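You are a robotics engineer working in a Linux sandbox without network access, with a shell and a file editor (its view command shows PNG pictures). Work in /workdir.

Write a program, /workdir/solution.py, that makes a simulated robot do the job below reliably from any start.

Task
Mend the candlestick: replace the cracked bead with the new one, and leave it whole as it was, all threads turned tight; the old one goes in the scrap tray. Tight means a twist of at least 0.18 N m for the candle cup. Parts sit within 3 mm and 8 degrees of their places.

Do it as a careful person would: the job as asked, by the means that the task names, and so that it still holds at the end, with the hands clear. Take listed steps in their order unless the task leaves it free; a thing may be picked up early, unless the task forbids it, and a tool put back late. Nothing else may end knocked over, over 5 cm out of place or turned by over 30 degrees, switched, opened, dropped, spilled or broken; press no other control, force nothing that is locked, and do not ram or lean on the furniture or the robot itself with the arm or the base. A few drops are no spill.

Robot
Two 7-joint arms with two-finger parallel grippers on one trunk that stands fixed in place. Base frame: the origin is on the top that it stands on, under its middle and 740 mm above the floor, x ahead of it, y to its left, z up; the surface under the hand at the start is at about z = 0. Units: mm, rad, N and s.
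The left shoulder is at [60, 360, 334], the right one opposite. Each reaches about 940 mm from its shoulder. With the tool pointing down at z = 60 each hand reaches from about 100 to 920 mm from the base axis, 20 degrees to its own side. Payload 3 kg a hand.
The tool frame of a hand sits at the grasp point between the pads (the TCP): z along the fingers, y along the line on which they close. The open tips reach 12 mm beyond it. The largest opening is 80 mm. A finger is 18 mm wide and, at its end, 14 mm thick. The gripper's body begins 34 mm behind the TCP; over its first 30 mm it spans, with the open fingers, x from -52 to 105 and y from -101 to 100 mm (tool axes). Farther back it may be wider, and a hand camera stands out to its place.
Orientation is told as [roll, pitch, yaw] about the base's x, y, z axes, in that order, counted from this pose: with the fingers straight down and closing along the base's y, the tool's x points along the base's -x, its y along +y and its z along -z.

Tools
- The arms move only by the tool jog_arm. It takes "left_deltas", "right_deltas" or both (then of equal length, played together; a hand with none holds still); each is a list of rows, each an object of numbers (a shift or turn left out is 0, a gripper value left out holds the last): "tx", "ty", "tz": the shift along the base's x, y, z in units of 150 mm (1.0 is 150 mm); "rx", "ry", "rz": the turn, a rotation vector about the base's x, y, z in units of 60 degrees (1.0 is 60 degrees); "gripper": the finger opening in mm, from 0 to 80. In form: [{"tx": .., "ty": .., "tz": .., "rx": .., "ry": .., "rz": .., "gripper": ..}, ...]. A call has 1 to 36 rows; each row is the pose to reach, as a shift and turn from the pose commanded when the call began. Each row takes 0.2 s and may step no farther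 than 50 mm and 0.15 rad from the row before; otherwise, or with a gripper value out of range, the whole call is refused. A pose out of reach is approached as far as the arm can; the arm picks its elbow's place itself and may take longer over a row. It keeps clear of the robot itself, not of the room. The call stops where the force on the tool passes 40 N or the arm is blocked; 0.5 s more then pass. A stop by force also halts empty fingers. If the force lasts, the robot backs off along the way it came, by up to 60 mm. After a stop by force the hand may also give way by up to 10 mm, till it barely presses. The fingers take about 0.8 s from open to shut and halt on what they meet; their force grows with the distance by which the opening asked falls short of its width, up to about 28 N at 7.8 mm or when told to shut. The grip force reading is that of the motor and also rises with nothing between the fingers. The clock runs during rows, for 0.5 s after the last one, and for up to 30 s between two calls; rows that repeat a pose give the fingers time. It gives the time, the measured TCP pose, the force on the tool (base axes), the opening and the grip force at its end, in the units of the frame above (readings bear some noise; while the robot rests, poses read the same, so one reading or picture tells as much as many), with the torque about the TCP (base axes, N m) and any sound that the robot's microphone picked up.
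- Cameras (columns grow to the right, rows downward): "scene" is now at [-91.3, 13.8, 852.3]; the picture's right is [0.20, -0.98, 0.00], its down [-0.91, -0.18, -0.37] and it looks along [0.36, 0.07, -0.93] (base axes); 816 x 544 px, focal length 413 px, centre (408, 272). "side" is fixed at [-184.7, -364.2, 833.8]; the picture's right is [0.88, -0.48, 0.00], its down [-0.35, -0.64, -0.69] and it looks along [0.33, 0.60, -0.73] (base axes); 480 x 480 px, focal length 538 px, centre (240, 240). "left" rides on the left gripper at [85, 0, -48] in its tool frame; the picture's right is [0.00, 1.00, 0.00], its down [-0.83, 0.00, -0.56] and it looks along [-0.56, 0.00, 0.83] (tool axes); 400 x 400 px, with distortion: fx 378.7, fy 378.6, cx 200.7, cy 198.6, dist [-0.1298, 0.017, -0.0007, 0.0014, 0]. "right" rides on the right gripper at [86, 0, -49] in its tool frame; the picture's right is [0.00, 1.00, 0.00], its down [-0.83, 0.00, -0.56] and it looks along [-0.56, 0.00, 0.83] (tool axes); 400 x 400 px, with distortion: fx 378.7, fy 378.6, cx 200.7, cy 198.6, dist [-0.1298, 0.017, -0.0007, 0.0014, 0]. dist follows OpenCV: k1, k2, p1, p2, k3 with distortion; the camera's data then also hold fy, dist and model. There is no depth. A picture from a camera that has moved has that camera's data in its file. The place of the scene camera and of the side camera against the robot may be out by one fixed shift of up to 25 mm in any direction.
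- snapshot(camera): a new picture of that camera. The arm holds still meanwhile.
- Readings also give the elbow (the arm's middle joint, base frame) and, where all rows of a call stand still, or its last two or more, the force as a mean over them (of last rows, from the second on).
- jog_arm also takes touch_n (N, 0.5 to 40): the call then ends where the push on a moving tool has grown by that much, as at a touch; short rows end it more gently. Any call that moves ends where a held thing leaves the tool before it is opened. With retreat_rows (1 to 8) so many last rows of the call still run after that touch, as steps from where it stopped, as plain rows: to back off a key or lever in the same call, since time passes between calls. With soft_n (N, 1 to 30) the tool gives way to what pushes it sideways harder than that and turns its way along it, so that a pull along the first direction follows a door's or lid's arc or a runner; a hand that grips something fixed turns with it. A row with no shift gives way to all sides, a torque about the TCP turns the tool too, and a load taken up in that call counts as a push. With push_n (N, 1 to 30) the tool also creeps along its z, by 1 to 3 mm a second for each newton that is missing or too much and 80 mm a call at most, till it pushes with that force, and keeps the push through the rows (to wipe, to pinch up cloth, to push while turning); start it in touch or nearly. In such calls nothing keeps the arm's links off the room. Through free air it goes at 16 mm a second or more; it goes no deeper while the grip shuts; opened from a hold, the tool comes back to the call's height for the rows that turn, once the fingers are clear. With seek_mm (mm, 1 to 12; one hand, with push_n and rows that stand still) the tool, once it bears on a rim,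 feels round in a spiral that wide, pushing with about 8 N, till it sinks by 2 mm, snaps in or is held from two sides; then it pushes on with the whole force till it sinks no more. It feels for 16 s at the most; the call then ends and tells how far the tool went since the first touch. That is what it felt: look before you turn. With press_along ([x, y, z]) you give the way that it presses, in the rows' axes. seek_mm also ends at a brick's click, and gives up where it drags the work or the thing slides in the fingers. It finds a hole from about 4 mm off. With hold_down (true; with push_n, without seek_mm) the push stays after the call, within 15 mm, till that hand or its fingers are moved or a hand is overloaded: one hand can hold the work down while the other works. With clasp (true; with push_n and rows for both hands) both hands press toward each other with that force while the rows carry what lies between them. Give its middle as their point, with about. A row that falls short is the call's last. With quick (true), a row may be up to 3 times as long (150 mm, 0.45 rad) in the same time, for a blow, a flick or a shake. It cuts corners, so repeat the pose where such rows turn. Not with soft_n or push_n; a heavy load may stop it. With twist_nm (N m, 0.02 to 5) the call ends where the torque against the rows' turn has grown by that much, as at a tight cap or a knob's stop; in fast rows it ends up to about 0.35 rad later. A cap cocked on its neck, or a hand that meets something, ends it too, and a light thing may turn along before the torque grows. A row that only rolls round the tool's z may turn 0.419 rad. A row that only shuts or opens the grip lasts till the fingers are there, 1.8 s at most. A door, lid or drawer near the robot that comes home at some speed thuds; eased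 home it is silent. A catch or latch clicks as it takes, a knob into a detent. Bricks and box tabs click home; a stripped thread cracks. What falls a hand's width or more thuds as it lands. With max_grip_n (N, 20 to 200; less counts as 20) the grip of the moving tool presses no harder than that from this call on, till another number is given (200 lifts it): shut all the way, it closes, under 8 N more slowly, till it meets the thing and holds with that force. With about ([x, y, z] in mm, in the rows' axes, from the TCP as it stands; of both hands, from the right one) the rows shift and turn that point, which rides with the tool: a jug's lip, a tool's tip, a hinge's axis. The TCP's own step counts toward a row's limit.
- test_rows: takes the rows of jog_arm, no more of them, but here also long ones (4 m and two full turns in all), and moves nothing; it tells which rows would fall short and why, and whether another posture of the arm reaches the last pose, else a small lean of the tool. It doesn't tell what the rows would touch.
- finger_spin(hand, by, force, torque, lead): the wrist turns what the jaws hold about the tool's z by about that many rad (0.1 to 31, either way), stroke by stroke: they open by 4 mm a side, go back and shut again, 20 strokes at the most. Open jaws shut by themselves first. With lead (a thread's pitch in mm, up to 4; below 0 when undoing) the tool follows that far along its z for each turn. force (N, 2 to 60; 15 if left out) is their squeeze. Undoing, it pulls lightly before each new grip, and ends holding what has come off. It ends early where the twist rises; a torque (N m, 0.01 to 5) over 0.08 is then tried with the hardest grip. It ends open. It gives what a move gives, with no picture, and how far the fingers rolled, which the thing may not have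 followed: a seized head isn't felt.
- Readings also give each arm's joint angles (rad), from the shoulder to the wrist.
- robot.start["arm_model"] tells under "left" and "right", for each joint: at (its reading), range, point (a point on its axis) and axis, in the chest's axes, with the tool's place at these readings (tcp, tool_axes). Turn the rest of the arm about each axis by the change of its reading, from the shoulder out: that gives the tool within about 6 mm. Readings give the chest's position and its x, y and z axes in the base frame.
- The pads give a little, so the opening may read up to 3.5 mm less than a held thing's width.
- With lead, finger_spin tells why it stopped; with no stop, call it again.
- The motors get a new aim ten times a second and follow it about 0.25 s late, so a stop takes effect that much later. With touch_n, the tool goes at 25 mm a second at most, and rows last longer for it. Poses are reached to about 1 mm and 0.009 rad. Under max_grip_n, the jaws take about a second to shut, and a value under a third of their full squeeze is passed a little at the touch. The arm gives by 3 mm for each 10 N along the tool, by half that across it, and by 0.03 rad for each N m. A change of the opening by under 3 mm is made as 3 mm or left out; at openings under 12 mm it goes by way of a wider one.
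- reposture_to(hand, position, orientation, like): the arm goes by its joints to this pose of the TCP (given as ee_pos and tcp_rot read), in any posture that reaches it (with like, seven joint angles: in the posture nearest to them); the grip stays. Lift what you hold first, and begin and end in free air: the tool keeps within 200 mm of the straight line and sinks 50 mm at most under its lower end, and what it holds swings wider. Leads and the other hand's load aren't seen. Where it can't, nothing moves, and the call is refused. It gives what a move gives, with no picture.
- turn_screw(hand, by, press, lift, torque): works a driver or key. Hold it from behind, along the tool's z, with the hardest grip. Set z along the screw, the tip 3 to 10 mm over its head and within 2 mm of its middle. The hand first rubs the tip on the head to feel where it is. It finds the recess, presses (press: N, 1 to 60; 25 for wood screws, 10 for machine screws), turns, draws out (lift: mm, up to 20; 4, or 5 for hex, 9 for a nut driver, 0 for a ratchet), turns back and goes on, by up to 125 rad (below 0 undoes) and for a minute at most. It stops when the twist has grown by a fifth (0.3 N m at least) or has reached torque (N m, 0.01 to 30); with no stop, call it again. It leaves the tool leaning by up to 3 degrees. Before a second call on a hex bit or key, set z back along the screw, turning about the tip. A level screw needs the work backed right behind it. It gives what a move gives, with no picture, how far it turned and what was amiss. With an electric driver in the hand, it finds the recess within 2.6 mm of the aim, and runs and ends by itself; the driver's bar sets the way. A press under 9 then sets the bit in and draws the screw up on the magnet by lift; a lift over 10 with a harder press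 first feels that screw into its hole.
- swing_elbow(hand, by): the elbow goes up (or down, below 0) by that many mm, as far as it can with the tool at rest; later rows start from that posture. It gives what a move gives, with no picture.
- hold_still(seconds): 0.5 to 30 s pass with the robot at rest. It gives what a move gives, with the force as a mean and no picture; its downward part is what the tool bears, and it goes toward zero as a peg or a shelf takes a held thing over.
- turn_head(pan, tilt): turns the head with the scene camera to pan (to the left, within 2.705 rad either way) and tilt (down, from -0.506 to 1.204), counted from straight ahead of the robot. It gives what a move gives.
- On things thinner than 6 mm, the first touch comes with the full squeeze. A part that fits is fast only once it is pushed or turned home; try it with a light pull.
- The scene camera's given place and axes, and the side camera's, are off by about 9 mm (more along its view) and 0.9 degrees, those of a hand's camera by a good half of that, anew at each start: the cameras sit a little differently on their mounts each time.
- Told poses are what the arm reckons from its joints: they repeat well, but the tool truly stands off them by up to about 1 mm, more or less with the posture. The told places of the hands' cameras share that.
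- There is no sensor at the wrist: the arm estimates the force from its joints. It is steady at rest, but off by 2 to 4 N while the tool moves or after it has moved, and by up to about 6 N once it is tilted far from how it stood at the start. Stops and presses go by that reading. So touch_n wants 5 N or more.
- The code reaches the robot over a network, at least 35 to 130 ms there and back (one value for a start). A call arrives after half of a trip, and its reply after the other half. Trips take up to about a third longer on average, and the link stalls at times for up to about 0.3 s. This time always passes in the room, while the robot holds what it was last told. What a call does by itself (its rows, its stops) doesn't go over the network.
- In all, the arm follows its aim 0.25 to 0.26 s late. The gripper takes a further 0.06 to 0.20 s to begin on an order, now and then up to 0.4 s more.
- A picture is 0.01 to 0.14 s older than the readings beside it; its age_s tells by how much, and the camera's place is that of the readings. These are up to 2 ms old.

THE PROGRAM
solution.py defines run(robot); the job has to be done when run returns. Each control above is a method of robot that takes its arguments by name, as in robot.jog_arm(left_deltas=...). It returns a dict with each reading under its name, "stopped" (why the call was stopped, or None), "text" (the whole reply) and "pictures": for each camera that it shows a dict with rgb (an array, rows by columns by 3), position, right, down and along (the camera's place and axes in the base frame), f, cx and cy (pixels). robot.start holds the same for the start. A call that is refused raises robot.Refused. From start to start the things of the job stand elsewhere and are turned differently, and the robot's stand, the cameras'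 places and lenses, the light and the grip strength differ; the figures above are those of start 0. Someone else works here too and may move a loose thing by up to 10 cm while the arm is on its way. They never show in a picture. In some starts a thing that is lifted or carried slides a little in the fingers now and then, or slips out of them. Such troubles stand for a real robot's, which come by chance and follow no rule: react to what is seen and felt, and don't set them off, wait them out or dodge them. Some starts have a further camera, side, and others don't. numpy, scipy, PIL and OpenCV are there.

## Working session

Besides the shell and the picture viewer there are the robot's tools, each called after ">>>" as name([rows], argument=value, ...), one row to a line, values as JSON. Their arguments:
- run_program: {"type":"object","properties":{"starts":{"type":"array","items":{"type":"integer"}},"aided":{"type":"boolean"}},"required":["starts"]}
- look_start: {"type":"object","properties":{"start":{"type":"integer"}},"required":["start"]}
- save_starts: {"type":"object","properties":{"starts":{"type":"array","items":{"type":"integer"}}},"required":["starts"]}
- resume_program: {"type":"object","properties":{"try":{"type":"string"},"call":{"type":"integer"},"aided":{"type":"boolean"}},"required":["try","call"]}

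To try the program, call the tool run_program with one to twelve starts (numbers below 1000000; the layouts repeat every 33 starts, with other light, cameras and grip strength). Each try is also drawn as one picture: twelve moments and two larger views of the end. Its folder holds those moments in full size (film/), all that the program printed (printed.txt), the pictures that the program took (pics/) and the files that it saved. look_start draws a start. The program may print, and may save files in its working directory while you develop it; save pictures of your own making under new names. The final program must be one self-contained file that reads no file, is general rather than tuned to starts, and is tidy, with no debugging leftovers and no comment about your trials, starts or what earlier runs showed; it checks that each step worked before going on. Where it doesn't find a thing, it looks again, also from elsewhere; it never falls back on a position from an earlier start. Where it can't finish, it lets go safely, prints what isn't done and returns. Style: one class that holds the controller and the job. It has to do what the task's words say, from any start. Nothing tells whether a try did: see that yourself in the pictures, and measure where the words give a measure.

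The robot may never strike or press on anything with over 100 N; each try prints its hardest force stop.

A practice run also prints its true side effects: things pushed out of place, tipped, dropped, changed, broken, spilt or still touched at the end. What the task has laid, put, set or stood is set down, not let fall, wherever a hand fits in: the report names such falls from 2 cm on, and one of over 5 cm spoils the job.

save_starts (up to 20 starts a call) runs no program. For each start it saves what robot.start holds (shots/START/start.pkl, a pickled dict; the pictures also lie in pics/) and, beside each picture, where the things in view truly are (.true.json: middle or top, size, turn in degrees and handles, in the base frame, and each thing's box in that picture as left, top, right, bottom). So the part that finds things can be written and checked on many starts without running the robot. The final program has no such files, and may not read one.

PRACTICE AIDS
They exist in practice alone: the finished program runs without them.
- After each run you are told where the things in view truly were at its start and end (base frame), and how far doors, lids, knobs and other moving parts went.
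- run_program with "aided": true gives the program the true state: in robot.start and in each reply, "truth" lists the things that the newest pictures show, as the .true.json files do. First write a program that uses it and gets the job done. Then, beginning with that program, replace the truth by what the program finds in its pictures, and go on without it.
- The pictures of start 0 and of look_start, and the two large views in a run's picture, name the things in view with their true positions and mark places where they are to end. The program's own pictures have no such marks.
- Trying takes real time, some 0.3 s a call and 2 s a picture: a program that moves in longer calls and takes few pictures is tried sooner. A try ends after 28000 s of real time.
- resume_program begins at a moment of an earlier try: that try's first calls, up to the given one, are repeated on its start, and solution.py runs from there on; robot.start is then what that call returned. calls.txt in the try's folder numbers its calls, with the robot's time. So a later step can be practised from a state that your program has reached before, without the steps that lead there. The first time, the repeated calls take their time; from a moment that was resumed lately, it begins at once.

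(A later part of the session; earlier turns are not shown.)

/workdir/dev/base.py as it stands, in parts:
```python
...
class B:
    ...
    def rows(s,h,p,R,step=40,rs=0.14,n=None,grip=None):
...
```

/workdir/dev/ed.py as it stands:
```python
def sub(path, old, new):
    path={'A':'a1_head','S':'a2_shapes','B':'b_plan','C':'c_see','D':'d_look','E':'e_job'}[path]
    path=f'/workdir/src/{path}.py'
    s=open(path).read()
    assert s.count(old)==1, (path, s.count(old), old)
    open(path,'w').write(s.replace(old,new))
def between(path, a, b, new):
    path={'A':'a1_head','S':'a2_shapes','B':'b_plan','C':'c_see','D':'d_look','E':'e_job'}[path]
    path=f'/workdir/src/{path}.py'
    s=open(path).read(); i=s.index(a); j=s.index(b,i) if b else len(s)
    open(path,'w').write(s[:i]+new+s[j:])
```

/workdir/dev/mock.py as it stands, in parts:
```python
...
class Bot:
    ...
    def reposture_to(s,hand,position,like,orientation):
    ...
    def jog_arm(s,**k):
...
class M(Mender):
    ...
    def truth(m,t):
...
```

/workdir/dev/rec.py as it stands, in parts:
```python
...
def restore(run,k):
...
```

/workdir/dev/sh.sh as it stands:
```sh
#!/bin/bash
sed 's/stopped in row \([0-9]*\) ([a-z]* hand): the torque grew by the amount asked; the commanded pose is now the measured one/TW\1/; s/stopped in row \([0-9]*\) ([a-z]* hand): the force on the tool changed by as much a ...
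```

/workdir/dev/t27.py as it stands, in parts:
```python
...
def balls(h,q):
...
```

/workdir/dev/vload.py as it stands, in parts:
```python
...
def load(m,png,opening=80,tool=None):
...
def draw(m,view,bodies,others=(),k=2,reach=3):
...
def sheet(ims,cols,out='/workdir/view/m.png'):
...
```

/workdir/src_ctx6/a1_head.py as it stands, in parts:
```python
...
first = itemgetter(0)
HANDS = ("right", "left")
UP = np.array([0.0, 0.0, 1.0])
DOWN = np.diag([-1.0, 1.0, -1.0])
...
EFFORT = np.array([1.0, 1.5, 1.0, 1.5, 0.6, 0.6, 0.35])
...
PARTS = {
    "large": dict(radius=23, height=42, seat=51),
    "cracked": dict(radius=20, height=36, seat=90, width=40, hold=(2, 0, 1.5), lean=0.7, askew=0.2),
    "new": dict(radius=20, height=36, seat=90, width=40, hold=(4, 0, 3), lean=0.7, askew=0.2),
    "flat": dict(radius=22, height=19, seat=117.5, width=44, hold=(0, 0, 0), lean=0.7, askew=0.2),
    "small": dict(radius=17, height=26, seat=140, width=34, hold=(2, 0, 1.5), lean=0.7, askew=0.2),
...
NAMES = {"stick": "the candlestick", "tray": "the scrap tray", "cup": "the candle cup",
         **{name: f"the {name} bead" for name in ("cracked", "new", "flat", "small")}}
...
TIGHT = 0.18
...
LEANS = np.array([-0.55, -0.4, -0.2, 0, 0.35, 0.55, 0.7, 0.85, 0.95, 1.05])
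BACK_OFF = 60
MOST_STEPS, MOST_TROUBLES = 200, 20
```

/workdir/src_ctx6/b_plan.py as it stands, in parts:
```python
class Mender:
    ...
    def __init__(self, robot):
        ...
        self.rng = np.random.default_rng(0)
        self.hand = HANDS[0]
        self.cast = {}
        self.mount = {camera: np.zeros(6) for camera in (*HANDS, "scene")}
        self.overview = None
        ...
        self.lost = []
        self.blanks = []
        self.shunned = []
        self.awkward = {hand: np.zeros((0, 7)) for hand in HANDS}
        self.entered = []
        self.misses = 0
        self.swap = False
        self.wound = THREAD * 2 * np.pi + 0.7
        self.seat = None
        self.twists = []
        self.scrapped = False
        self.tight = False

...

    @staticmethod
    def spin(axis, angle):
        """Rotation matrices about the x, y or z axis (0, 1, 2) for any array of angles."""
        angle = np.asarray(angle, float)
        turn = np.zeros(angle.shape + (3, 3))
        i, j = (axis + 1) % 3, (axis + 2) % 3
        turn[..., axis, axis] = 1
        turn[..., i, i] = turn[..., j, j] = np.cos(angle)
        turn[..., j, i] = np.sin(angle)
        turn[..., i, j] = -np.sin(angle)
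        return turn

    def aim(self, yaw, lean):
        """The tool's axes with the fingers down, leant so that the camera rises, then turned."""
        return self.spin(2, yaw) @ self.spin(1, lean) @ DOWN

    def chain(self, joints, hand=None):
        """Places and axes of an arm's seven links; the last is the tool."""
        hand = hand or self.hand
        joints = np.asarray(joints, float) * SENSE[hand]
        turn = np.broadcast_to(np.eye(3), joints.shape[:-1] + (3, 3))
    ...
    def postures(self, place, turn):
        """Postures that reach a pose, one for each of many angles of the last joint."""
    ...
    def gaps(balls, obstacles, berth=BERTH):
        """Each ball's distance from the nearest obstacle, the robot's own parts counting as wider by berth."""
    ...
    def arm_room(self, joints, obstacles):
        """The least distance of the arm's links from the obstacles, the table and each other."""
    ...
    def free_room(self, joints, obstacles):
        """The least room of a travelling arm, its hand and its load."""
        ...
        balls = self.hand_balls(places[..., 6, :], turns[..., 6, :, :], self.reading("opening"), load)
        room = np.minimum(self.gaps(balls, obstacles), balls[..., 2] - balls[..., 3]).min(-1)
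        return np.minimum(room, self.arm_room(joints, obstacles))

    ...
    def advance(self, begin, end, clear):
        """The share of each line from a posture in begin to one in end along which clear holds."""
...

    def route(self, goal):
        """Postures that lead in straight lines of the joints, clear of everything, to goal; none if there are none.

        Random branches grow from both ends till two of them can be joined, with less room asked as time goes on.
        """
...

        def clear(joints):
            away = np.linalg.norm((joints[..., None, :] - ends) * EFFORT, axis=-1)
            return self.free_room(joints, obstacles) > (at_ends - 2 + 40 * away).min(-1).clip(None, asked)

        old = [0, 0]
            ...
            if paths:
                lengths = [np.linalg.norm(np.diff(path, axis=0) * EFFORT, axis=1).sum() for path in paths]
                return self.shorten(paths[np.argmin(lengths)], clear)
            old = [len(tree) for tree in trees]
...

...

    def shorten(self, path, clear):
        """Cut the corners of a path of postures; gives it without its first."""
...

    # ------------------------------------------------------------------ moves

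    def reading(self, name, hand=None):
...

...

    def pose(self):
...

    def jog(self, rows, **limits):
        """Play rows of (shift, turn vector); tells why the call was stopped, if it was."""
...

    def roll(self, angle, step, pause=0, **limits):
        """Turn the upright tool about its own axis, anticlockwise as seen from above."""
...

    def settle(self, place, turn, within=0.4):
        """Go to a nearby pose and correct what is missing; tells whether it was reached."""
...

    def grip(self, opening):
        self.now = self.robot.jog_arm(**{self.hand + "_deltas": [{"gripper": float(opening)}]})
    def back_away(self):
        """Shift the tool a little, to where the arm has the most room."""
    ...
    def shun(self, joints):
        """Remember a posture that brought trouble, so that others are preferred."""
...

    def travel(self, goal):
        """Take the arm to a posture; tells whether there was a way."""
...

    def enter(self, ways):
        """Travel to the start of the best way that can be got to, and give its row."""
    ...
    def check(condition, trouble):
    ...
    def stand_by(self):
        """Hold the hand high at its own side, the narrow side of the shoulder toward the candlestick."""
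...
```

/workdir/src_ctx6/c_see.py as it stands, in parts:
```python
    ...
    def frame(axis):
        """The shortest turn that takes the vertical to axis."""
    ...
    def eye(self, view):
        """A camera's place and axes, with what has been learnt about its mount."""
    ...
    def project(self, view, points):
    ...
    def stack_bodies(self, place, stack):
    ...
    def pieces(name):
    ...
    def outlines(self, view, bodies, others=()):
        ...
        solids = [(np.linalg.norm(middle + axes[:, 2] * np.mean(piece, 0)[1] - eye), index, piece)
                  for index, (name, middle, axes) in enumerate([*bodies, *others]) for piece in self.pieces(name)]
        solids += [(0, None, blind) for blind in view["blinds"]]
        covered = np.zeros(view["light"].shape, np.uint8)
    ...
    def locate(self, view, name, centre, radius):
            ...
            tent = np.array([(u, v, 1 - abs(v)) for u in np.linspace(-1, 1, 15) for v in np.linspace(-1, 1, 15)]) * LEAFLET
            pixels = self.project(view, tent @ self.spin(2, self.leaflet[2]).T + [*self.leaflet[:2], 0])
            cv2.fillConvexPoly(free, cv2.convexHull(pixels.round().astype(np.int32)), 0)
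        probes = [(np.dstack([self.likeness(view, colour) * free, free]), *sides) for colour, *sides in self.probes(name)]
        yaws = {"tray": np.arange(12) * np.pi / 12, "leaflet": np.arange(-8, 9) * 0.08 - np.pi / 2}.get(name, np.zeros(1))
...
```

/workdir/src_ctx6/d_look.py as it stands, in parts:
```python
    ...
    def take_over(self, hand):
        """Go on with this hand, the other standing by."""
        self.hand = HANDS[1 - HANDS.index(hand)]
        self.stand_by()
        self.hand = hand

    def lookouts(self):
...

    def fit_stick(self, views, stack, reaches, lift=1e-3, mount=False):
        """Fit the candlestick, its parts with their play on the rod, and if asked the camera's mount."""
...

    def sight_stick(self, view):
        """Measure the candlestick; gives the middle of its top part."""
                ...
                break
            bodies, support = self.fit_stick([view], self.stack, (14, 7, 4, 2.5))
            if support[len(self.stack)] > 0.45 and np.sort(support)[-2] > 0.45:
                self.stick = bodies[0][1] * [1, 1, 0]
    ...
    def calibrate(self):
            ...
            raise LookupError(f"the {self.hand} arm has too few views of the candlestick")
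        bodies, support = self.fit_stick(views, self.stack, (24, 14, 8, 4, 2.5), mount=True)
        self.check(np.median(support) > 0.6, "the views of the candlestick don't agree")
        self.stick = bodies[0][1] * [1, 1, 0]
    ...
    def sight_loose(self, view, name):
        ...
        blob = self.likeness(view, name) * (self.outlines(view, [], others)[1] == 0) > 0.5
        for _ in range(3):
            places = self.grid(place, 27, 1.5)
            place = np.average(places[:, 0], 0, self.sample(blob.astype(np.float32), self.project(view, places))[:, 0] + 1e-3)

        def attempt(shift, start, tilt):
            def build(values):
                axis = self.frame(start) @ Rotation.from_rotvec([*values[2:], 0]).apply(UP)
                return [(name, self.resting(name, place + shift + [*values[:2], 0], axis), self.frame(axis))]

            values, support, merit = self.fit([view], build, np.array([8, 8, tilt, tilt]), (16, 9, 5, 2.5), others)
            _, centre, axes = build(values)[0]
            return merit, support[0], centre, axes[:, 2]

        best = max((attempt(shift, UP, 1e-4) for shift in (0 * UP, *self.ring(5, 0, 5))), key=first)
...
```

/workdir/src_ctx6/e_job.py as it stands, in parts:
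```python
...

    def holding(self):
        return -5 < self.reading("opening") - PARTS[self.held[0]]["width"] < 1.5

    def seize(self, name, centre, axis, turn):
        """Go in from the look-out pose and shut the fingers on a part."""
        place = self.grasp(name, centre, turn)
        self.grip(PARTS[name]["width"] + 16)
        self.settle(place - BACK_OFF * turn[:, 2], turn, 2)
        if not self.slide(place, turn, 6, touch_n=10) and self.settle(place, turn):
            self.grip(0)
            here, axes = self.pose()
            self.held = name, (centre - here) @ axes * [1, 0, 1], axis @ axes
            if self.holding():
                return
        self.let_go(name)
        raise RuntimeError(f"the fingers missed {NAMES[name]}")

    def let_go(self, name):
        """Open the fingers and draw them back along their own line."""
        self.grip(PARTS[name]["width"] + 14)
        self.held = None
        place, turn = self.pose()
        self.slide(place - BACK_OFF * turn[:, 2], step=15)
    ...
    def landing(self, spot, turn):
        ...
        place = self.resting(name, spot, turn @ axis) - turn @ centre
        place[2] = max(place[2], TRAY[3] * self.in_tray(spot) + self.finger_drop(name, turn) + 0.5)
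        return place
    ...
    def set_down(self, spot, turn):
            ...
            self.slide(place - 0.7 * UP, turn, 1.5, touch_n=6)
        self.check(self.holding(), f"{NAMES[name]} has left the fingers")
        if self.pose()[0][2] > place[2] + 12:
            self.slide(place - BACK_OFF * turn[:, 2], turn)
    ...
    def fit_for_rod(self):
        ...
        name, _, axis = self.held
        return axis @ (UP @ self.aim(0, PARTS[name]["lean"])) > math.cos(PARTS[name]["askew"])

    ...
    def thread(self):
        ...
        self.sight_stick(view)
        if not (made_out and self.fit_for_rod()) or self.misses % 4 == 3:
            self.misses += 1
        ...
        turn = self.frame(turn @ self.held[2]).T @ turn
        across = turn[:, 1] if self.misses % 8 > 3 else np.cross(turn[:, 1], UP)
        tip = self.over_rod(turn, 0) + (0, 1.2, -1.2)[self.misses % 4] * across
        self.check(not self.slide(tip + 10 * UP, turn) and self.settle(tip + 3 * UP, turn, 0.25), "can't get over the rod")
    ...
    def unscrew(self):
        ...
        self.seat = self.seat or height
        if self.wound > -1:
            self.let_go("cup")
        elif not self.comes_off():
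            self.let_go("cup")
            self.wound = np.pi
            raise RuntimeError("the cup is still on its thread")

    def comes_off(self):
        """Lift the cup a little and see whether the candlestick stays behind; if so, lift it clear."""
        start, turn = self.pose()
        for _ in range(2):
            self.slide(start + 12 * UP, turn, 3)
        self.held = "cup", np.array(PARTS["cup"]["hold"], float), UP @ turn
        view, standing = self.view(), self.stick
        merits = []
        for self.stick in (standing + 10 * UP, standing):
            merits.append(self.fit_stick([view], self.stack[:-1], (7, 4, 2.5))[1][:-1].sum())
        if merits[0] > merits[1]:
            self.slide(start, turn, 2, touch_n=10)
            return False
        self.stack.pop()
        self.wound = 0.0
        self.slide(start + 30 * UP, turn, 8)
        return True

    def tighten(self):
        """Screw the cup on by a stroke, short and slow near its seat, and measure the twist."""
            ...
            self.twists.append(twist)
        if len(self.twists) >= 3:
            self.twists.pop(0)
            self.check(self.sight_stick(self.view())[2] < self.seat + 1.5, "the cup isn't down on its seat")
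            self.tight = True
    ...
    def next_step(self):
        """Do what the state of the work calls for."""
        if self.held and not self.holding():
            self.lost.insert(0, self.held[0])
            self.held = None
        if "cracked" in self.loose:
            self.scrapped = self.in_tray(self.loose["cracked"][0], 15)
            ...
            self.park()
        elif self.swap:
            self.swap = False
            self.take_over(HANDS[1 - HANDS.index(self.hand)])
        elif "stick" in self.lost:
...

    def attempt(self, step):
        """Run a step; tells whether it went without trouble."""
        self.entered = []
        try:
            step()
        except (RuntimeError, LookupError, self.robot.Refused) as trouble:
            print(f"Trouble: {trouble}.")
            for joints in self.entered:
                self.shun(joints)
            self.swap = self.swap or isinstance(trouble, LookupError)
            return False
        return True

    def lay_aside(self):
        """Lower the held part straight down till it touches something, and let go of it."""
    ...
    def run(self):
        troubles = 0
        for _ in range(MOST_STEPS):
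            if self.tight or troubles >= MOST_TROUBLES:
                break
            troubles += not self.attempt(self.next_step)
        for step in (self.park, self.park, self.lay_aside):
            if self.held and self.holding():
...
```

```bash
cd /workdir/dev && cat > e12.py <<'E'
from ed import *
# --- commanded pose, travel
sub('B','''        self.hand = HANDS[0]
        self.cast''','''        self.hand = HANDS[0]
        self.commanded = self.pose()
        self.cast''')
sub('B','''        self.misses = 0
''','''        self.misses = 0
        self.troubles = 0
''')
sub('B','''        room = np.minimum(self.gaps(balls, obstacles), balls[..., 2] - balls[..., 3]).min(-1)
        return np.minimum(room, self.arm_room(joints, obstacles))''','''        room = np.minimum(self.gaps(balls, obstacles), balls[..., 2] - balls[..., 3] - CRUISE).min(-1)
        return np.minimum(room, self.arm_room(joints, obstacles))''')
sub('A','''BACK_OFF = 60
''','''BACK_OFF, CRUISE = 60, 45
''')
sub('B','''    def route(self, goal):
        """Postures that lead in straight lines of the joints, clear of everything, to goal; none if there are none.
''','''    def route(self, goal, barred):
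        """Postures that lead to goal in straight lines of the joints, clear of things and of the barred postures.
''')
sub('B','''            return self.free_room(joints, obstacles) > (at_ends - 2 + 40 * away).min(-1).clip(None, asked)
''','''            free = self.free_room(joints, obstacles) > (at_ends - 2 + 40 * away).min(-1).clip(None, asked)
            for posture in barred:
                free &= np.linalg.norm((joints - posture) * EFFORT, axis=-1) >= (away.min(-1) / 2).clip(None, 0.3)
            return free
''')
sub('B','''                lengths = [np.linalg.norm(np.diff(path, axis=0) * EFFORT, axis=1).sum() for path in paths]
                return self.shorten(paths[np.argmin(lengths)], clear)''','''                return self.shorten(min(paths, key=self.length), clear)''')
between('B','    def shorten(','    # ------------------------------------------------------------------ moves','''    @staticmethod
    def length(path):
        return np.linalg.norm(np.diff(path, axis=0) * EFFORT, axis=1).sum()

    def shorten(self, path, clear):
        """Cut the corners of a path of postures and draw it taut; gives it without its first."""
        kept = path[:1]
        while len(path) > 1:
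            reached = self.advance(path[0], np.array(path[1:]), clear) == 1
            path = path[1 + np.flatnonzero(reached).max(initial=0):]
            kept.append(path[0])
        for k in [*range(1, len(kept) - 1)] * 4:
            before, via, after = kept[k - 1:k + 2]
            trials = via + ((before + after) / 2 - via) * self.rng.uniform(-0.6, 1.2, (8, 7)).clip(0, 1)
            for end in (before, after):
                trials = trials[self.advance(end, trials, clear) == 1]
            kept[k] = min([via, *trials], key=lambda trial: self.length([before, trial, after]))
        return kept[1:]

''')
between('B','    def jog(','    def roll(','''    def origin(self):
        """The pose from which rows count: the one last commanded, unless the tool didn't get there."""
        place, turn = self.pose()
        return self.commanded if np.linalg.norm(self.commanded[0] - place) < 2 else (place, turn)

    def jog(self, rows, **limits):
        """Play rows of (shift, turn vector); tells why the call was stopped, if it was."""
        keys, (place, turn) = ("tx", "ty", "tz", "rx", "ry", "rz"), self.origin()
        deltas = [dict(zip(keys, map(float, (*(shift / 150), *(twist * 3 / math.pi))))) for shift, twist in rows]
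        self.now = self.robot.jog_arm(**{self.hand + "_deltas": deltas}, **limits)
        shift, twist = rows[-1]
        self.commanded = self.pose() if self.now["stopped"] else (place + shift, Rotation.from_rotvec(twist).as_matrix() @ turn)
        return self.now["stopped"]

    def slide(self, place, turn=None, step=25.0, **limits):
        """Move the tool along a straight line, by step mm a row."""
        here, axes = self.origin()
        twist = np.zeros(3) if turn is None else Rotation.from_matrix(turn @ axes.T).as_rotvec()
        count = min(36, math.ceil(max(np.linalg.norm(place - here) / step, np.linalg.norm(twist) / 0.12, 1)))
        return self.jog([((place - here) * t, twist * t) for t in np.arange(1, count + 1) / count], **limits)

    def reach(self, place, turn, step=25.0, **limits):
        """Slide to a pose; tells whether the tool got there."""
        for _ in range(2):
            if self.slide(place, turn, step, **limits):
                break
            if np.linalg.norm(place - self.pose()[0]) < 2:
                return True
        return False

''')
between('B','    def settle(','    def grip(','')
between('B','    def travel(','    def enter(','''    def hop(self, joints):
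        """Go by the joints to a nearby posture; tells whether the robot would."""
        place, turn = (values[6] for values in self.chain(joints))
        try:
            self.now = self.robot.reposture_to(hand=self.hand, position=place.tolist(), like=joints.tolist(),
                                               orientation=Rotation.from_matrix(turn @ DOWN).as_euler("xyz").tolist())
        except self.robot.Refused:
            return False
        self.commanded = place, turn
        self.check(not self.now["stopped"], f"the arm was stopped on its way: {self.now['stopped']}")
        return True

    def travel(self, goal):
        """Take the arm to a posture, by another route where the robot refuses one; tells whether it got there."""
        barred = []
        while len(barred) < 3:
            path = [self.joints(), *self.route(goal, barred)]
            hops = [joints for here, via in zip(path, path[1:])
                    for joints in np.linspace(here, via, 2 + int(abs((via - here) * EFFORT).max() / 0.9))[1:]]
            refused = next((joints for joints in hops if not self.hop(joints)), None)
            if refused is None:
                return abs(self.joints() - goal).max() < 0.3
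            barred.append((self.joints() + refused) / 2)
            self.back_away()
        return False

''')
# --- seeing
sub('C','''    @staticmethod
    def sample(''','''    def ahead(self, view, points):
        """Which points lie in front of the camera."""
        place, axes = self.eye(view)
        return (points - place) @ axes[:, 2] > 20

    @staticmethod
    def sample(''')
sub('C','''                  for index, (name, middle, axes) in enumerate([*bodies, *others]) for piece in self.pieces(name)]
''','''                  for index, (name, middle, axes) in enumerate([*bodies, *others]) if self.ahead(view, middle)
                  for piece in self.pieces(name)]
''')
sub('C','''            pixels = self.project(view, tent @ self.spin(2, self.leaflet[2]).T + [*self.leaflet[:2], 0])
            cv2.fillConvexPoly(free, cv2.convexHull(pixels.round().astype(np.int32)), 0)
''','''            tent = tent @ self.spin(2, self.leaflet[2]).T + [*self.leaflet[:2], 0]
            pixels = self.project(view, tent[self.ahead(view, tent)])
            if len(pixels):
                cv2.fillConvexPoly(free, cv2.convexHull(pixels.round().astype(np.int32)), 0)
''')
sub('D','''        self.hand = HANDS[1 - HANDS.index(hand)]
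        self.stand_by()
        self.hand = hand
''','''        self.swap = False
        self.hand = HANDS[1 - HANDS.index(hand)]
        self.stand_by()
        self.hand = hand
''')
sub('D','''            self.blanks = []
            raise''','''            self.blanks = []
            self.troubles += 5
            raise''')
between('D','    def fit_stick(','    def sight_stick(','''    def fit_stick(self, views, stack, reaches, mount=None):
        """Fit the candlestick and its parts with their play on the rod; from a guess, also the camera's mount."""
        def build(values):
            if mount is not None:
                self.mount[self.hand] = mount + values[-6:]
            bodies = self.stack_bodies(self.stick + [*values[:2], 0], stack)
            for k, name in enumerate(stack):
                play = [*values[3 + 2 * k:5 + 2 * k], values[2] * (name == "cup")]
                bodies[k + 1] = name, bodies[k + 1][1] + play, np.eye(3)
            return bodies

        spread = [10, 10, 3] + [0.4, 0.4] * len(stack) + [5, 5, 7, 0.01, 0.01, 0.01] * (mount is not None)
        values, support, merit = self.fit(views, build, np.array(spread), reaches, self.bodies("stick"))
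        return build(values), support, merit, self.mount[self.hand]

''')
sub('D','''            bodies, support = self.fit_stick([view], self.stack, (14, 7, 4, 2.5))
''','''            bodies, support, *_ = self.fit_stick([view], self.stack, (14, 7, 4, 2.5))
''')
sub('D','''        bodies, support = self.fit_stick(views, self.stack, (24, 14, 8, 4, 2.5), mount=True)
''','''        fits = [self.fit_stick(views, self.stack, (24, 14, 8, 4, 2.5), np.eye(6)[2] * depth) for depth in (0, -9, 9)]
        bodies, support, _, self.mount[self.hand] = max(fits, key=itemgetter(2))
''')
sub('D','''                axis = self.frame(start) @ Rotation.from_rotvec([*values[2:], 0]).apply(UP)
                return [(name, self.resting(name, place + shift + [*values[:2], 0], axis), self.frame(axis))]

            values, support, merit = self.fit([view], build, np.array([8, 8, tilt, tilt]), (16, 9, 5, 2.5), others)
            _, centre, axes = build(values)[0]
            return merit, support[0], centre, axes[:, 2]
''','''                axis = self.frame(start) @ Rotation.from_rotvec([*values[3:], 0]).apply(UP)
                return [(name, self.resting(name, place + shift, axis) + values[:3], self.frame(axis))]

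            values, support, merit = self.fit([view], build, np.array([8, 8, 0.5, tilt, tilt]), (16, 9, 5, 2.5), others)
            _, centre, axes = build(values)[0]
            ray = centre - self.eye(view)[0]
            return merit, support[0], centre - values[2] * ray / ray[2], axes[:, 2]
''')
# --- job
sub('A','hold=(0, 0, 0), lean','hold=(-2.5, 0, 3), lean')
between('E','    def holding(','    def let_go(','''    def holding(self):
        return self.reading("opening") > 10

    def snug(self):
        """Whether the fingers stand as far apart as the held part is wide."""
        return -5 < self.reading("opening") - PARTS[self.held[0]]["width"] < 1.5

    def seize(self, name, centre, axis, turn):
        """Go in from the look-out pose and shut the fingers on a part."""
        place = self.grasp(name, centre, turn)
        self.grip(PARTS[name]["width"] + 16)
        self.slide(place - (BACK_OFF - 8) * turn[:, 2], turn)
        if self.reach(place, turn, 6, touch_n=10):
            self.grip(0)
            here, axes = self.pose()
            self.held = name, (centre - here) @ axes * [1, 0, 1], axis @ axes
            if self.snug():
                return
        self.let_go(name)
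        raise RuntimeError(f"the fingers missed {NAMES[name]}")

''')
sub('E','''self.finger_drop(name, turn) + 0.5)''','''self.finger_drop(name, turn) + 2)''')
sub('E','''        return axis @ (UP @ self.aim(0, PARTS[name]["lean"])) > math.cos(PARTS[name]["askew"])''','''        return self.snug() and axis @ (UP @ self.aim(0, PARTS[name]["lean"])) > math.cos(PARTS[name]["askew"])''')
between('E','''        tip = self.over_rod(turn, 0) + (0, 1.2''','''        for _ in range(3):
            if self.pose()[0][2] > tip''','''        tip = self.over_rod(turn, 0) + (0, 0, 0.9, -0.9, 0)[self.misses % 5] * across
        self.check(not self.slide(tip + 10 * UP, turn) and self.reach(tip + 3 * UP, turn), "can't get over the rod")
        self.slide(tip - min(depth + 1.5, 9) * UP, turn, 1.5, touch_n=12)
        if tip[2] - self.pose()[0][2] < min(depth - 2, 5) and not (name == "cup" and self.lifts_stick()):
            self.misses += 1
            self.slide(tip + 10 * UP, turn, 6)
            raise RuntimeError(f"{NAMES[name]} didn't find the rod")
''')
sub('E','self.misses % 4 == 3:','self.misses % 5 == 4:')
sub('E','self.misses % 8 > 3 else','self.misses % 10 > 4 else')
sub('E','''        self.check(self.holding(), f"{NAMES[name]} has left the fingers")
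        self.misses = 0''','''        self.check(self.snug(), f"{NAMES[name]} has slipped in the fingers")
        self.misses = 0''')
between('E','''        if self.wound > -1:''','''    def tighten(''','''        if self.wound > -1:
            self.let_go("cup")
            return
        self.held = "cup", np.array(PARTS["cup"]["hold"], float), UP @ self.pose()[1]
        if self.lifts_stick():
            self.let_go("cup")
            self.wound = np.pi
            raise RuntimeError("the cup is still on its thread")
        self.stack.pop()
        self.wound = 0.0
        self.slide(self.pose()[0] + 18 * UP, step=8)

    def lifts_stick(self):
        """Lift the cup a little and see whether the candlestick comes along; if so, set it down again."""
        start, turn = self.pose()
        self.reach(start + 12 * UP, turn, 3)
        view, standing = self.view(), self.stick
        merits = []
        for self.stick in (standing + 10 * UP, standing):
            merits.append(self.fit_stick([view], self.stack[:4], (7, 4, 2.5))[1][:-1].sum())
        if merits[0] > merits[1]:
            self.slide(start, turn, 2, touch_n=10)
        return merits[0] > merits[1]

''')
sub('E','''        if len(self.twists) >= 3:
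            self.twists.pop(0)
''','''        if len(self.twists) > 1 and sum(self.twists) > 2.75 * TIGHT:
            self.twists.pop(0)
''')
sub('E','''        if self.held and not self.holding():
            self.lost.insert(0, self.held[0])
            self.held = None
        if "cracked"''','''        if self.held and not self.holding():
            self.lost.insert(0, self.held[0])
            self.let_go(self.held[0])
        if "cracked"''')
sub('E','''        elif self.swap:
            self.swap = False
''','''        elif self.swap:
''')
between('E','    def attempt(','    def lay_aside(','''    def attempt(self, step):
        """Run a step, and learn from its trouble if it has any."""
        self.entered = []
        try:
            step()
        except (RuntimeError, LookupError, self.robot.Refused) as trouble:
            print(f"Trouble: {trouble}.")
            self.troubles += 1
            for joints in self.entered:
                self.shun(joints)
            self.swap = self.swap or isinstance(trouble, LookupError)

''')
sub('E','''        troubles = 0
        for _ in range(MOST_STEPS):
            if self.tight or troubles >= MOST_TROUBLES:
                break
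            troubles += not self.attempt(self.next_step)
''','''        for _ in range(MOST_STEPS):
            if not self.tight and self.troubles < MOST_TROUBLES:
                self.attempt(self.next_step)
''')
sub('A','MOST_STEPS, MOST_TROUBLES = 200, 20','MOST_STEPS, MOST_TROUBLES = 200, 30')
E
python3 e12.py && grep -n "settle\|comes_off" ../src/*.py; cat t12.py | head -40; ls ../runs | sed 's/_.*//' | uniq -c
```

```text
from vload import *
from lay import layout
ims=[]
for n in range(0,40):
    m=new(n); th=layout(n); v=load(m,f'/workdir/shots/{n}/pics/000_scene.png')
    S=np.array([*th['candle cup']['centre'][:2],0]); m.notice(v,'stick'); m.notice(v,'leaflet',np.array([450.,50,0]),300)
    out=[]
    for k in ('flat','small','cup'):
        p,_,sc=m.locate(v,k,MIDDLE+15*UP,420); out.append(f'{k} {p[:2].round()} {sc:.2f}')
        if sc>0.45:
            u=m.project(v,p).round().astype(int); im=cv2.copyMakeBorder(v['rgb'][:,:,::-1].astype(np.uint8),40,40,40,40,0)[u[1]:u[1]+80,u[0]:u[0]+80]
            im=cv2.resize(im,(160,160)); cv2.putText(im,f'{n} {k} {sc:.2f}',(2,12),0,.45,(0,255,255),1); ims.append(im)
    print(n,out,flush=True)
sheet(ims,8)
      1 003
      1 004
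      1 005
      1 006
      1 007
      1 008
      1 009
      1 010
      1 011
      1 012
      1 013
      2 014
      2 015
      3 016
      1 017
      1 018
      1 019
     12 020
      1 021
      1 022
      1 023
      6 024
      8 025
     12 026
      4 027
```

```bash
cd /workdir/dev && python3 - <<'E'
from ed import *
sub('E','min(depth - 2, 5)','min(depth - 3, 5)')
E
cat > t35.py <<'E'
from vload import *
from rec import restore
import re
np.set_printoptions(precision=2,suppress=True,linewidth=200)
def job(run):
    recs=pickle.load(open(f'/workdir/runs/{run}/data.pkl','rb')); L=open(f'/workdir/runs/{run}/log.txt').read().split('\n'); out=[]
    for i,l in enumerate(L):
        if ' calibrate ()' in l:
            ks=[]
            for l2 in L[i+1:]:
                if l2.startswith('[') or l2.startswith('Trouble'): ks=[]; break
                if l2.startswith('   mount'): break
                g=re.search(r'picture (\d+)',l2)
                if g: ks.append(int(g[1]))
            if len(ks)<3: continue
            m,_=restore(recs,ks[-1]); views=[]
            for k in ks:
                r=recs[k-1]; m.now=r['now']; m.robot.pic=r['pic']; views.append(m.view(r['cam']))
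            t0=time.time(); out.append(f"{run} {ks} true {np.array(m.truth['candle cup']['centre'])[:2]} {np.array(m.truth['candlestick foot']['centre'])[:2]}")
            for depth in (0,-9,9):
                b,s,mer,mo=m.fit_stick(views,m.stack,(24,14,8,4,2.5),np.eye(6)[2]*depth)
                out.append(f"     {b[0][1][:2]} cup z {b[-1][1][2]:.1f} sup {s} merit {mer:.0f} mount {mo[:3]} {mo[3:]*1000}")
            out[-1]+=f' {time.time()-t0:.1f}s'
    print('\n'.join(out),flush=True)
from multiprocessing import Pool
Pool(2).map(job,[os.path.basename(r) for p in sys.argv[1:] for r in sorted(glob.glob(f'/workdir/runs/{p}*'))],1)
E
OMP_NUM_THREADS=1 python3 t35.py 026 025
```

```text
026_start15 [2, 3, 4, 5] true [240. -79.] [240. -79.]
     [239.9  -78.85] cup z 173.6 sup [0.9  0.96 0.96 0.96 1.   0.97] merit 512 mount [  0.7    2.14 -15.67] [-0.55 -5.61 -0.57]
     [239.9  -78.85] cup z 173.6 sup [0.9  0.97 0.96 0.96 1.   0.97] merit 512 mount [  0.7    2.14 -15.68] [-0.55 -5.61 -0.6 ]
     [239.9  -78.85] cup z 173.6 sup [0.9  0.96 0.96 0.96 1.   0.97] merit 512 mount [  0.7    2.13 -15.66] [-0.55 -5.61 -0.58] 3.5s
026_start14 [2, 3, 4, 5] true [238. -16.] [238. -16.]
     [237.58 -15.31] cup z 173.6 sup [0.85 0.96 0.98 0.97 0.96 0.99] merit 550 mount [-0.19 -5.3   5.19] [-2.67 -3.15 -2.18]
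     [237.58 -15.3 ] cup z 173.6 sup [0.85 0.96 0.98 0.97 0.96 0.99] merit 549 mount [-0.2  -5.3   5.18] [-2.68 -3.13 -2.22]
     [237.58 -15.3 ] cup z 173.6 sup [0.85 0.96 0.98 0.97 0.96 0.99] merit 549 mount [-0.2 -5.3  5.2] [-2.68 -3.14 -2.21] 4.3s
026_start16 [4, 5, 6, 7] true [ 50. 183.] [ 50. 183.]
     [ 49.73 182.35] cup z 173.4 sup [0.87 0.99 0.93 0.99 1.   0.98] merit 527 mount [-3.56 -0.35 -0.07] [2.25 4.36 1.28]
     [ 49.73 182.35] cup z 173.4 sup [0.87 0.99 0.93 0.99 1.   0.98] merit 527 mount [-3.56 -0.35 -0.08] [2.25 4.36 1.28]
     [ 49.73 182.35] cup z 173.3 sup [0.87 0.99 0.93 0.99 1.   0.98] merit 527 mount [-3.57 -0.35 -0.05] [2.27 4.39 1.23] 3.9s
026_start19 [2, 3, 4, 5] true [138.  25.] [138.  25.]
     [137.79  25.46] cup z 173.8 sup [0.94 0.94 0.96 0.98 0.96 0.99] merit 529 mount [ 3.09  1.61 -9.95] [ 6.59 -6.97 -4.47]
     [137.79  25.46] cup z 173.8 sup [0.94 0.94 0.96 0.98 0.96 0.99] merit 530 mount [ 3.09  1.61 -9.96] [ 6.58 -6.97 -4.47]
     [137.79  25.46] cup z 173.8 sup [0.94 0.94 0.96 0.98 0.96 0.99] merit 530 mount [ 3.08  1.6  -9.93] [ 6.56 -6.97 -4.48] 3.4s
026_start18 [2, 3, 4, 5] true [ 91. 205.] [ 91. 205.]
     [ 91.58 202.07] cup z 175.0 sup [0.88 1.   0.92 0.92 0.95 0.34] merit 247 mount [-3.82  5.98  2.18] [-3.74  4.95 -7.91]
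     [ 91.62 201.98] cup z 174.3 sup [0.83 1.   0.71 0.71 0.58 0.21] merit 124 mount [-3.74  4.17  1.68] [-10.11   4.43  -6.62]
     [ 91.64 202.05] cup z 175.7 sup [0.88 1.   0.94 0.9  0.94 0.31] merit 230 mount [-3.25  5.7   2.  ] [-5.06  3.1  -8.68] 6.8s
026_start2 [2, 3, 4, 5] true [  53. -144.] [  53. -144.]
     [  53.05 -143.44] cup z 173.9 sup [0.92 1.   0.94 0.96 1.   0.96] merit 510 mount [ -1.73   2.54 -11.26] [-5.42  0.83 -7.49]
     [  53.05 -143.44] cup z 173.9 sup [0.92 1.   0.92 0.96 1.   0.96] merit 510 mount [ -1.73   2.54 -11.27] [-5.42  0.83 -7.48]
     [  53.05 -143.44] cup z 173.9 sup [0.92 1.   0.94 0.96 1.   0.96] merit 511 mount [ -1.73   2.54 -11.24] [-5.42  0.84 -7.49] 3.8s
026_start22 [2, 3, 4, 5] true [204. 142.] [204. 142.]
     [202.87 142.25] cup z 173.3 sup [0.88 0.99 0.98 0.91 0.97 0.94] merit 511 mount [-2.58  3.12  0.34] [-2.39 -6.6   0.73]
     [202.87 142.25] cup z 173.3 sup [0.88 0.99 0.94 0.91 0.97 0.94] merit 508 mount [-2.59  3.12  0.34] [-2.37 -6.56  0.66]
     [202.87 142.25] cup z 173.3 sup [0.88 0.99 1.   0.91 0.99 0.95] merit 513 mount [-2.58  3.12  0.37] [-2.36 -6.6   0.74] 4.9s
026_start25 [2, 3, 4, 5] true [226. 109.] [226. 109.]
     [226.34 110.16] cup z 173.9 sup [0.87 0.97 0.93 0.98 0.95 0.97] merit 537 mount [ 0.3  -4.15  1.15] [-4.09 -8.76  7.15]
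     [226.34 110.16] cup z 173.9 sup [0.87 0.97 0.93 0.98 0.95 0.97] merit 538 mount [ 0.3  -4.15  1.15] [-4.11 -8.75  7.15]
     [226.34 110.16] cup z 173.9 sup [0.87 0.97 0.93 0.98 0.95 0.97] merit 537 mount [ 0.3  -4.15  1.15] [-4.09 -8.76  7.13] 4.3s
026_start27 [4, 5, 6, 7] true [  18. -173.] [  18. -173.]
     [  19.53 -173.36] cup z 174.1 sup [0.77 1.   0.93 1.   0.9  0.87] merit 458 mount [-0.81  2.78 -0.65] [-2.29 10.86  4.83]
     [  19.53 -173.35] cup z 174.1 sup [0.78 1.   0.93 1.   0.9  0.87] merit 458 mount [-0.81  2.78 -0.66] [-2.29 10.85  4.83]
     [  19.53 -173.36] cup z 174.1 sup [0.77 1.   0.93 1.   0.89 0.87] merit 458 mount [-0.81  2.78 -0.63] [-2.28 10.86  4.82] 5.1s
026_start8 [2, 3, 4, 5] true [164. 241.] [164. 241.]
     [164.06 241.59] cup z 173.2 sup [0.83 0.99 0.95 0.98 0.93 0.97] merit 518 mount [-0.92  2.22  8.18] [ 6.98 -0.48 -3.69]
     [164.06 241.59] cup z 173.2 sup [0.83 0.99 0.95 0.98 0.93 0.97] merit 518 mount [-0.92  2.23  8.17] [ 6.98 -0.47 -3.68]
     [164.06 241.59] cup z 173.2 sup [0.83 0.99 0.95 0.98 0.93 0.97] merit 519 mount [-0.92  2.22  8.19] [ 6.98 -0.48 -3.68] 5.0s
026_start7 [2, 3, 4, 5] true [215. 126.] [215. 126.]
     [214.64 126.25] cup z 173.4 sup [0.86 0.93 0.9  1.   0.91 0.96] merit 551 mount [ 2.18 -4.35 10.95] [ 5.85 -9.95  3.72]
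     [214.64 126.25] cup z 173.4 sup [0.86 0.93 0.9  1.   0.91 0.96] merit 551 mount [ 2.18 -4.35 10.95] [ 5.85 -9.94  3.72]
     [214.64 126.25] cup z 173.4 sup [0.86 0.93 0.88 1.   0.91 0.96] merit 550 mount [ 2.18 -4.35 10.95] [ 5.85 -9.93  3.71] 4.0s
026_start7 [7, 8, 9, 10] true [215. 126.] [215. 126.]
     [214.65 126.51] cup z 173.4 sup [0.87 0.99 0.95 0.94 0.88 0.95] merit 518 mount [0.24 1.58 1.43] [ 4.34 -1.88  8.22]
     [214.66 126.51] cup z 173.4 sup [0.88 0.99 0.95 0.94 0.88 0.95] merit 519 mount [0.24 1.57 1.43] [ 4.29 -1.88  8.21]
     [214.66 126.51] cup z 173.4 sup [0.87 0.99 0.95 0.96 0.88 0.95] merit 519 mount [0.24 1.57 1.45] [ 4.34 -1.86  8.17] 3.6s








026_start9 [2, 3, 4] true [100. 134.] [100. 134.]
     [ 98.85 133.52] cup z 173.0 sup [0.88 0.96 0.97 1.   0.98 0.98] merit 376 mount [-4.42 -3.06  6.31] [-1.1   2.36 -2.65]
     [ 98.85 133.52] cup z 173.0 sup [0.88 0.96 0.97 1.   0.98 0.98] merit 376 mount [-4.43 -3.05  6.29] [-1.1   2.36 -2.67]
     [ 98.85 133.53] cup z 172.9 sup [0.88 0.96 0.97 1.   0.98 0.98] merit 376 mount [-4.42 -3.06  6.34] [-1.1   2.36 -2.63] 3.7s
026_start9 [5, 6, 7, 8] true [100. 134.] [100. 134.]
     [100.52 132.96] cup z 173.6 sup [0.92 0.96 0.96 0.92 0.99 0.96] merit 527 mount [ 3.61 -3.44 -0.68] [0.1  7.78 9.52]
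     [100.52 132.96] cup z 173.6 sup [0.92 0.96 0.96 0.92 0.99 0.96] merit 528 mount [ 3.61 -3.44 -0.7 ] [0.11 7.77 9.55]
     [100.52 132.96] cup z 173.6 sup [0.92 0.96 0.96 0.92 0.99 0.96] merit 528 mount [ 3.61 -3.44 -0.68] [0.1  7.78 9.53] 4.2s
```

```bash
cd /workdir/dev && cat > t36.py <<'E'
from vload import *
from rec import restore
np.set_printoptions(precision=2,suppress=True,linewidth=200)
recs=pickle.load(open(f'/workdir/runs/026_start18/data.pkl','rb')); ks=[2,3,4,5]
m,_=restore(recs,5); views=[]
for k in ks:
    r=recs[k-1]; m.now=r['now']; m.robot.pic=r['pic']; views.append(m.view(r['cam'])); print(m.pose()[0],m.joints(),r['pic']['position'],r['pic']['age_s'],(r['pic']['position']-m.pose()[0])@m.pose()[1],r['truth']['candle cup']['centre'])
print(m.stick)
for drop in range(4):
    b,s,mer,mo=m.fit_stick(views[:drop]+views[drop+1:],m.stack,(24,14,8,4,2.5),np.zeros(6)); print(drop,b[0][1],s,mer,mo)
b,s,mer,mo=m.fit_stick(views,m.stack,(24,14,8,4,2.5),np.zeros(6))
sheet([draw(m,v,b,k=1.6) for v in views],2)
E
python3 t36.py; ./sh.sh 026_start18 2>/dev/null | head -0; cd ..; dev/sh.sh 026_start18 200 | head -40
```

```text
[135.7 186.5 266. ] [ 1.84  0.09 -0.41  2.14  0.05  0.91 -1.22] [210.9 142.8 314.8] 0.033 [ 86.88   0.06 -48.97] [91.0, 205.0, 173.0]
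[ 81.9 175.2 251.5] [ 0.93  0.07  0.61  2.21 -0.06  0.87  0.79] [ 21.1 114.  300.9] 0.019 [ 86.27  -0.47 -49.4 ] [91.0, 205.0, 173.0]
[142.6 181.6 241.3] [0.78 0.17 0.5  2.17 0.65 0.96 1.12] [100.8 193.  330.8] 0.035 [ 86.24   0.18 -49.49] [91.0, 205.0, 173.0]
[ 98.1 191.3 235.3] [ 0.88  0.16  0.64  2.16 -0.13  0.85 -2.6 ] [141.7 265.8 284.5] 0.034 [ 86.17   0.97 -49.46] [91.0, 205.0, 173.0]
[ 99.74 193.33   0.  ]
0 [ 91.22 200.21   0.  ] [0.65 0.71 0.63 0.55 0.21 0.14] -13.800000000000026 [-1.78 -6.09  2.22 -0.04 -0.01  0.01]
1 [ 91.14 202.18   0.  ] [0.87 1.   0.91 0.87 0.7  0.32] 139.39999999999998 [-3.34  6.17  2.62 -0.    0.   -0.01]
2 [ 91.72 202.16   0.  ] [0.91 1.   0.89 0.92 0.96 0.91] 420.19999999999993 [-3.36  7.19  3.46  0.    0.   -0.  ]
3 [ 91.77 201.93   0.  ] [0.86 0.98 0.95 0.89 0.96 0.41] 186.0 [-3.91  4.25  1.05 -0.01  0.   -0.01]
[0] t=0 cpu=1 survey () right
[0] t=0 cpu=1 stand_by () right
route 3
[3] reposture_to REFUSED it found no way there; nothing moved
Trouble: the right arm has no clear way there.
[4] t=5 cpu=1 survey () right
[4] t=5 cpu=1 stand_by () right
route 3
entered row 0 q [0.0,-0.37,-0.49,2.35,-0.0,1.78,-0.0] p [328.4,-496.5,349.3] t=9
[7] t=9 cpu=1 stand_by () left
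entered row 0 q [-0.02,-0.37,-0.47,2.35,0.0,1.78,-0.0] p [327.6,496.4,349.0] t=10
[10] picture 1 scene
locate leaflet ([424.3,111.71,0.0],-1.75,0.78) true 
locate stick ([96.19,209.21,0.0],0.00,0.87) true [91,205,81] y-102 t0
locate tray ([167.26,-135.32,0.0],0.30,0.85) true [155,-139,4] y-163 tNone
locate new ([184.67,52.87,18.0],0.00,0.97) true [175,48,18] y-65 t0
handicap right 98.12
handicap left 60.25
[10] t=12 cpu=3 stand_by () right
entered row 0 q [1.4,-0.13,-2.08,2.2,-0.0,2.22,0.02] p [268.1,-530.6,328.5] t=18
[12] t=18 cpu=3 stand_by () left
entered row 0 q [1.25,-0.17,-1.91,2.22,-0.0,2.16,0.03] p [274.3,526.1,318.3] t=22
[14] t=22 cpu=3 calibrate () right
route 3
entered row 10 q [1.84,0.09,-0.41,2.14,0.05,0.91,-1.22] p [135.7,186.5,266.0] t=35
[20] picture 2 right
locate stick ([99.74,193.33,0.0],0.00,0.77) true [91,205,81] y-102 t0
entered row 3 q [0.93,0.08,0.61,2.21,-0.06,0.87,0.79] p [81.9,175.2,251.5] t=40
[23] picture 3 right
entered row 23 q [0.78,0.17,0.5,2.17,0.65,0.96,1.12] p [142.6,181.6,241.3] t=43
[26] picture 4 right
entered row 16 q [0.88,0.16,0.64,2.16,-0.13,0.85,-2.6] p [98.1,191.3,235.3] t=51
[30] picture 5 right
fit [-8.17,8.74,0.0,1.8,0.05,0.15,0.12,0.2,0.18,0.63,-0.31,0.44,1.03,-0.07,-3.85,6.11,2.25,-0.0,0.0,-0.01] support [0.88,1.0,0.92,0.92,0.95,0.35]
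locate leaflet ([419.89,104.89,0.0],-1.75,0.76) true 
locate new ([180.1,45.69,18.0],0.00,0.97) true [175,48,18] y-65 t0
locate tray ([162.64,-142.3,0.0],0.30,0.85) true [155,-139,12] y-163 t0
mount [-3.846,6.1109,2.2543,-0.0031,0.0049,-0.0075] stick [91.57,202.07,0.0] true [91,205,81] y-102 t0 tray (162.64,-142.30,0.30) [155,-139,12] y-163 t0 new ([180.1,45.69,18.0],[0.0,0.0,1.0]) [175,48,
[30] t=51 cpu=12 unscrew () right
entered row 6 q [1.22,0.16,0.3,2.13,-0.06,0.86,-0.01] p [91.7,202.3,238.8] t=63
```

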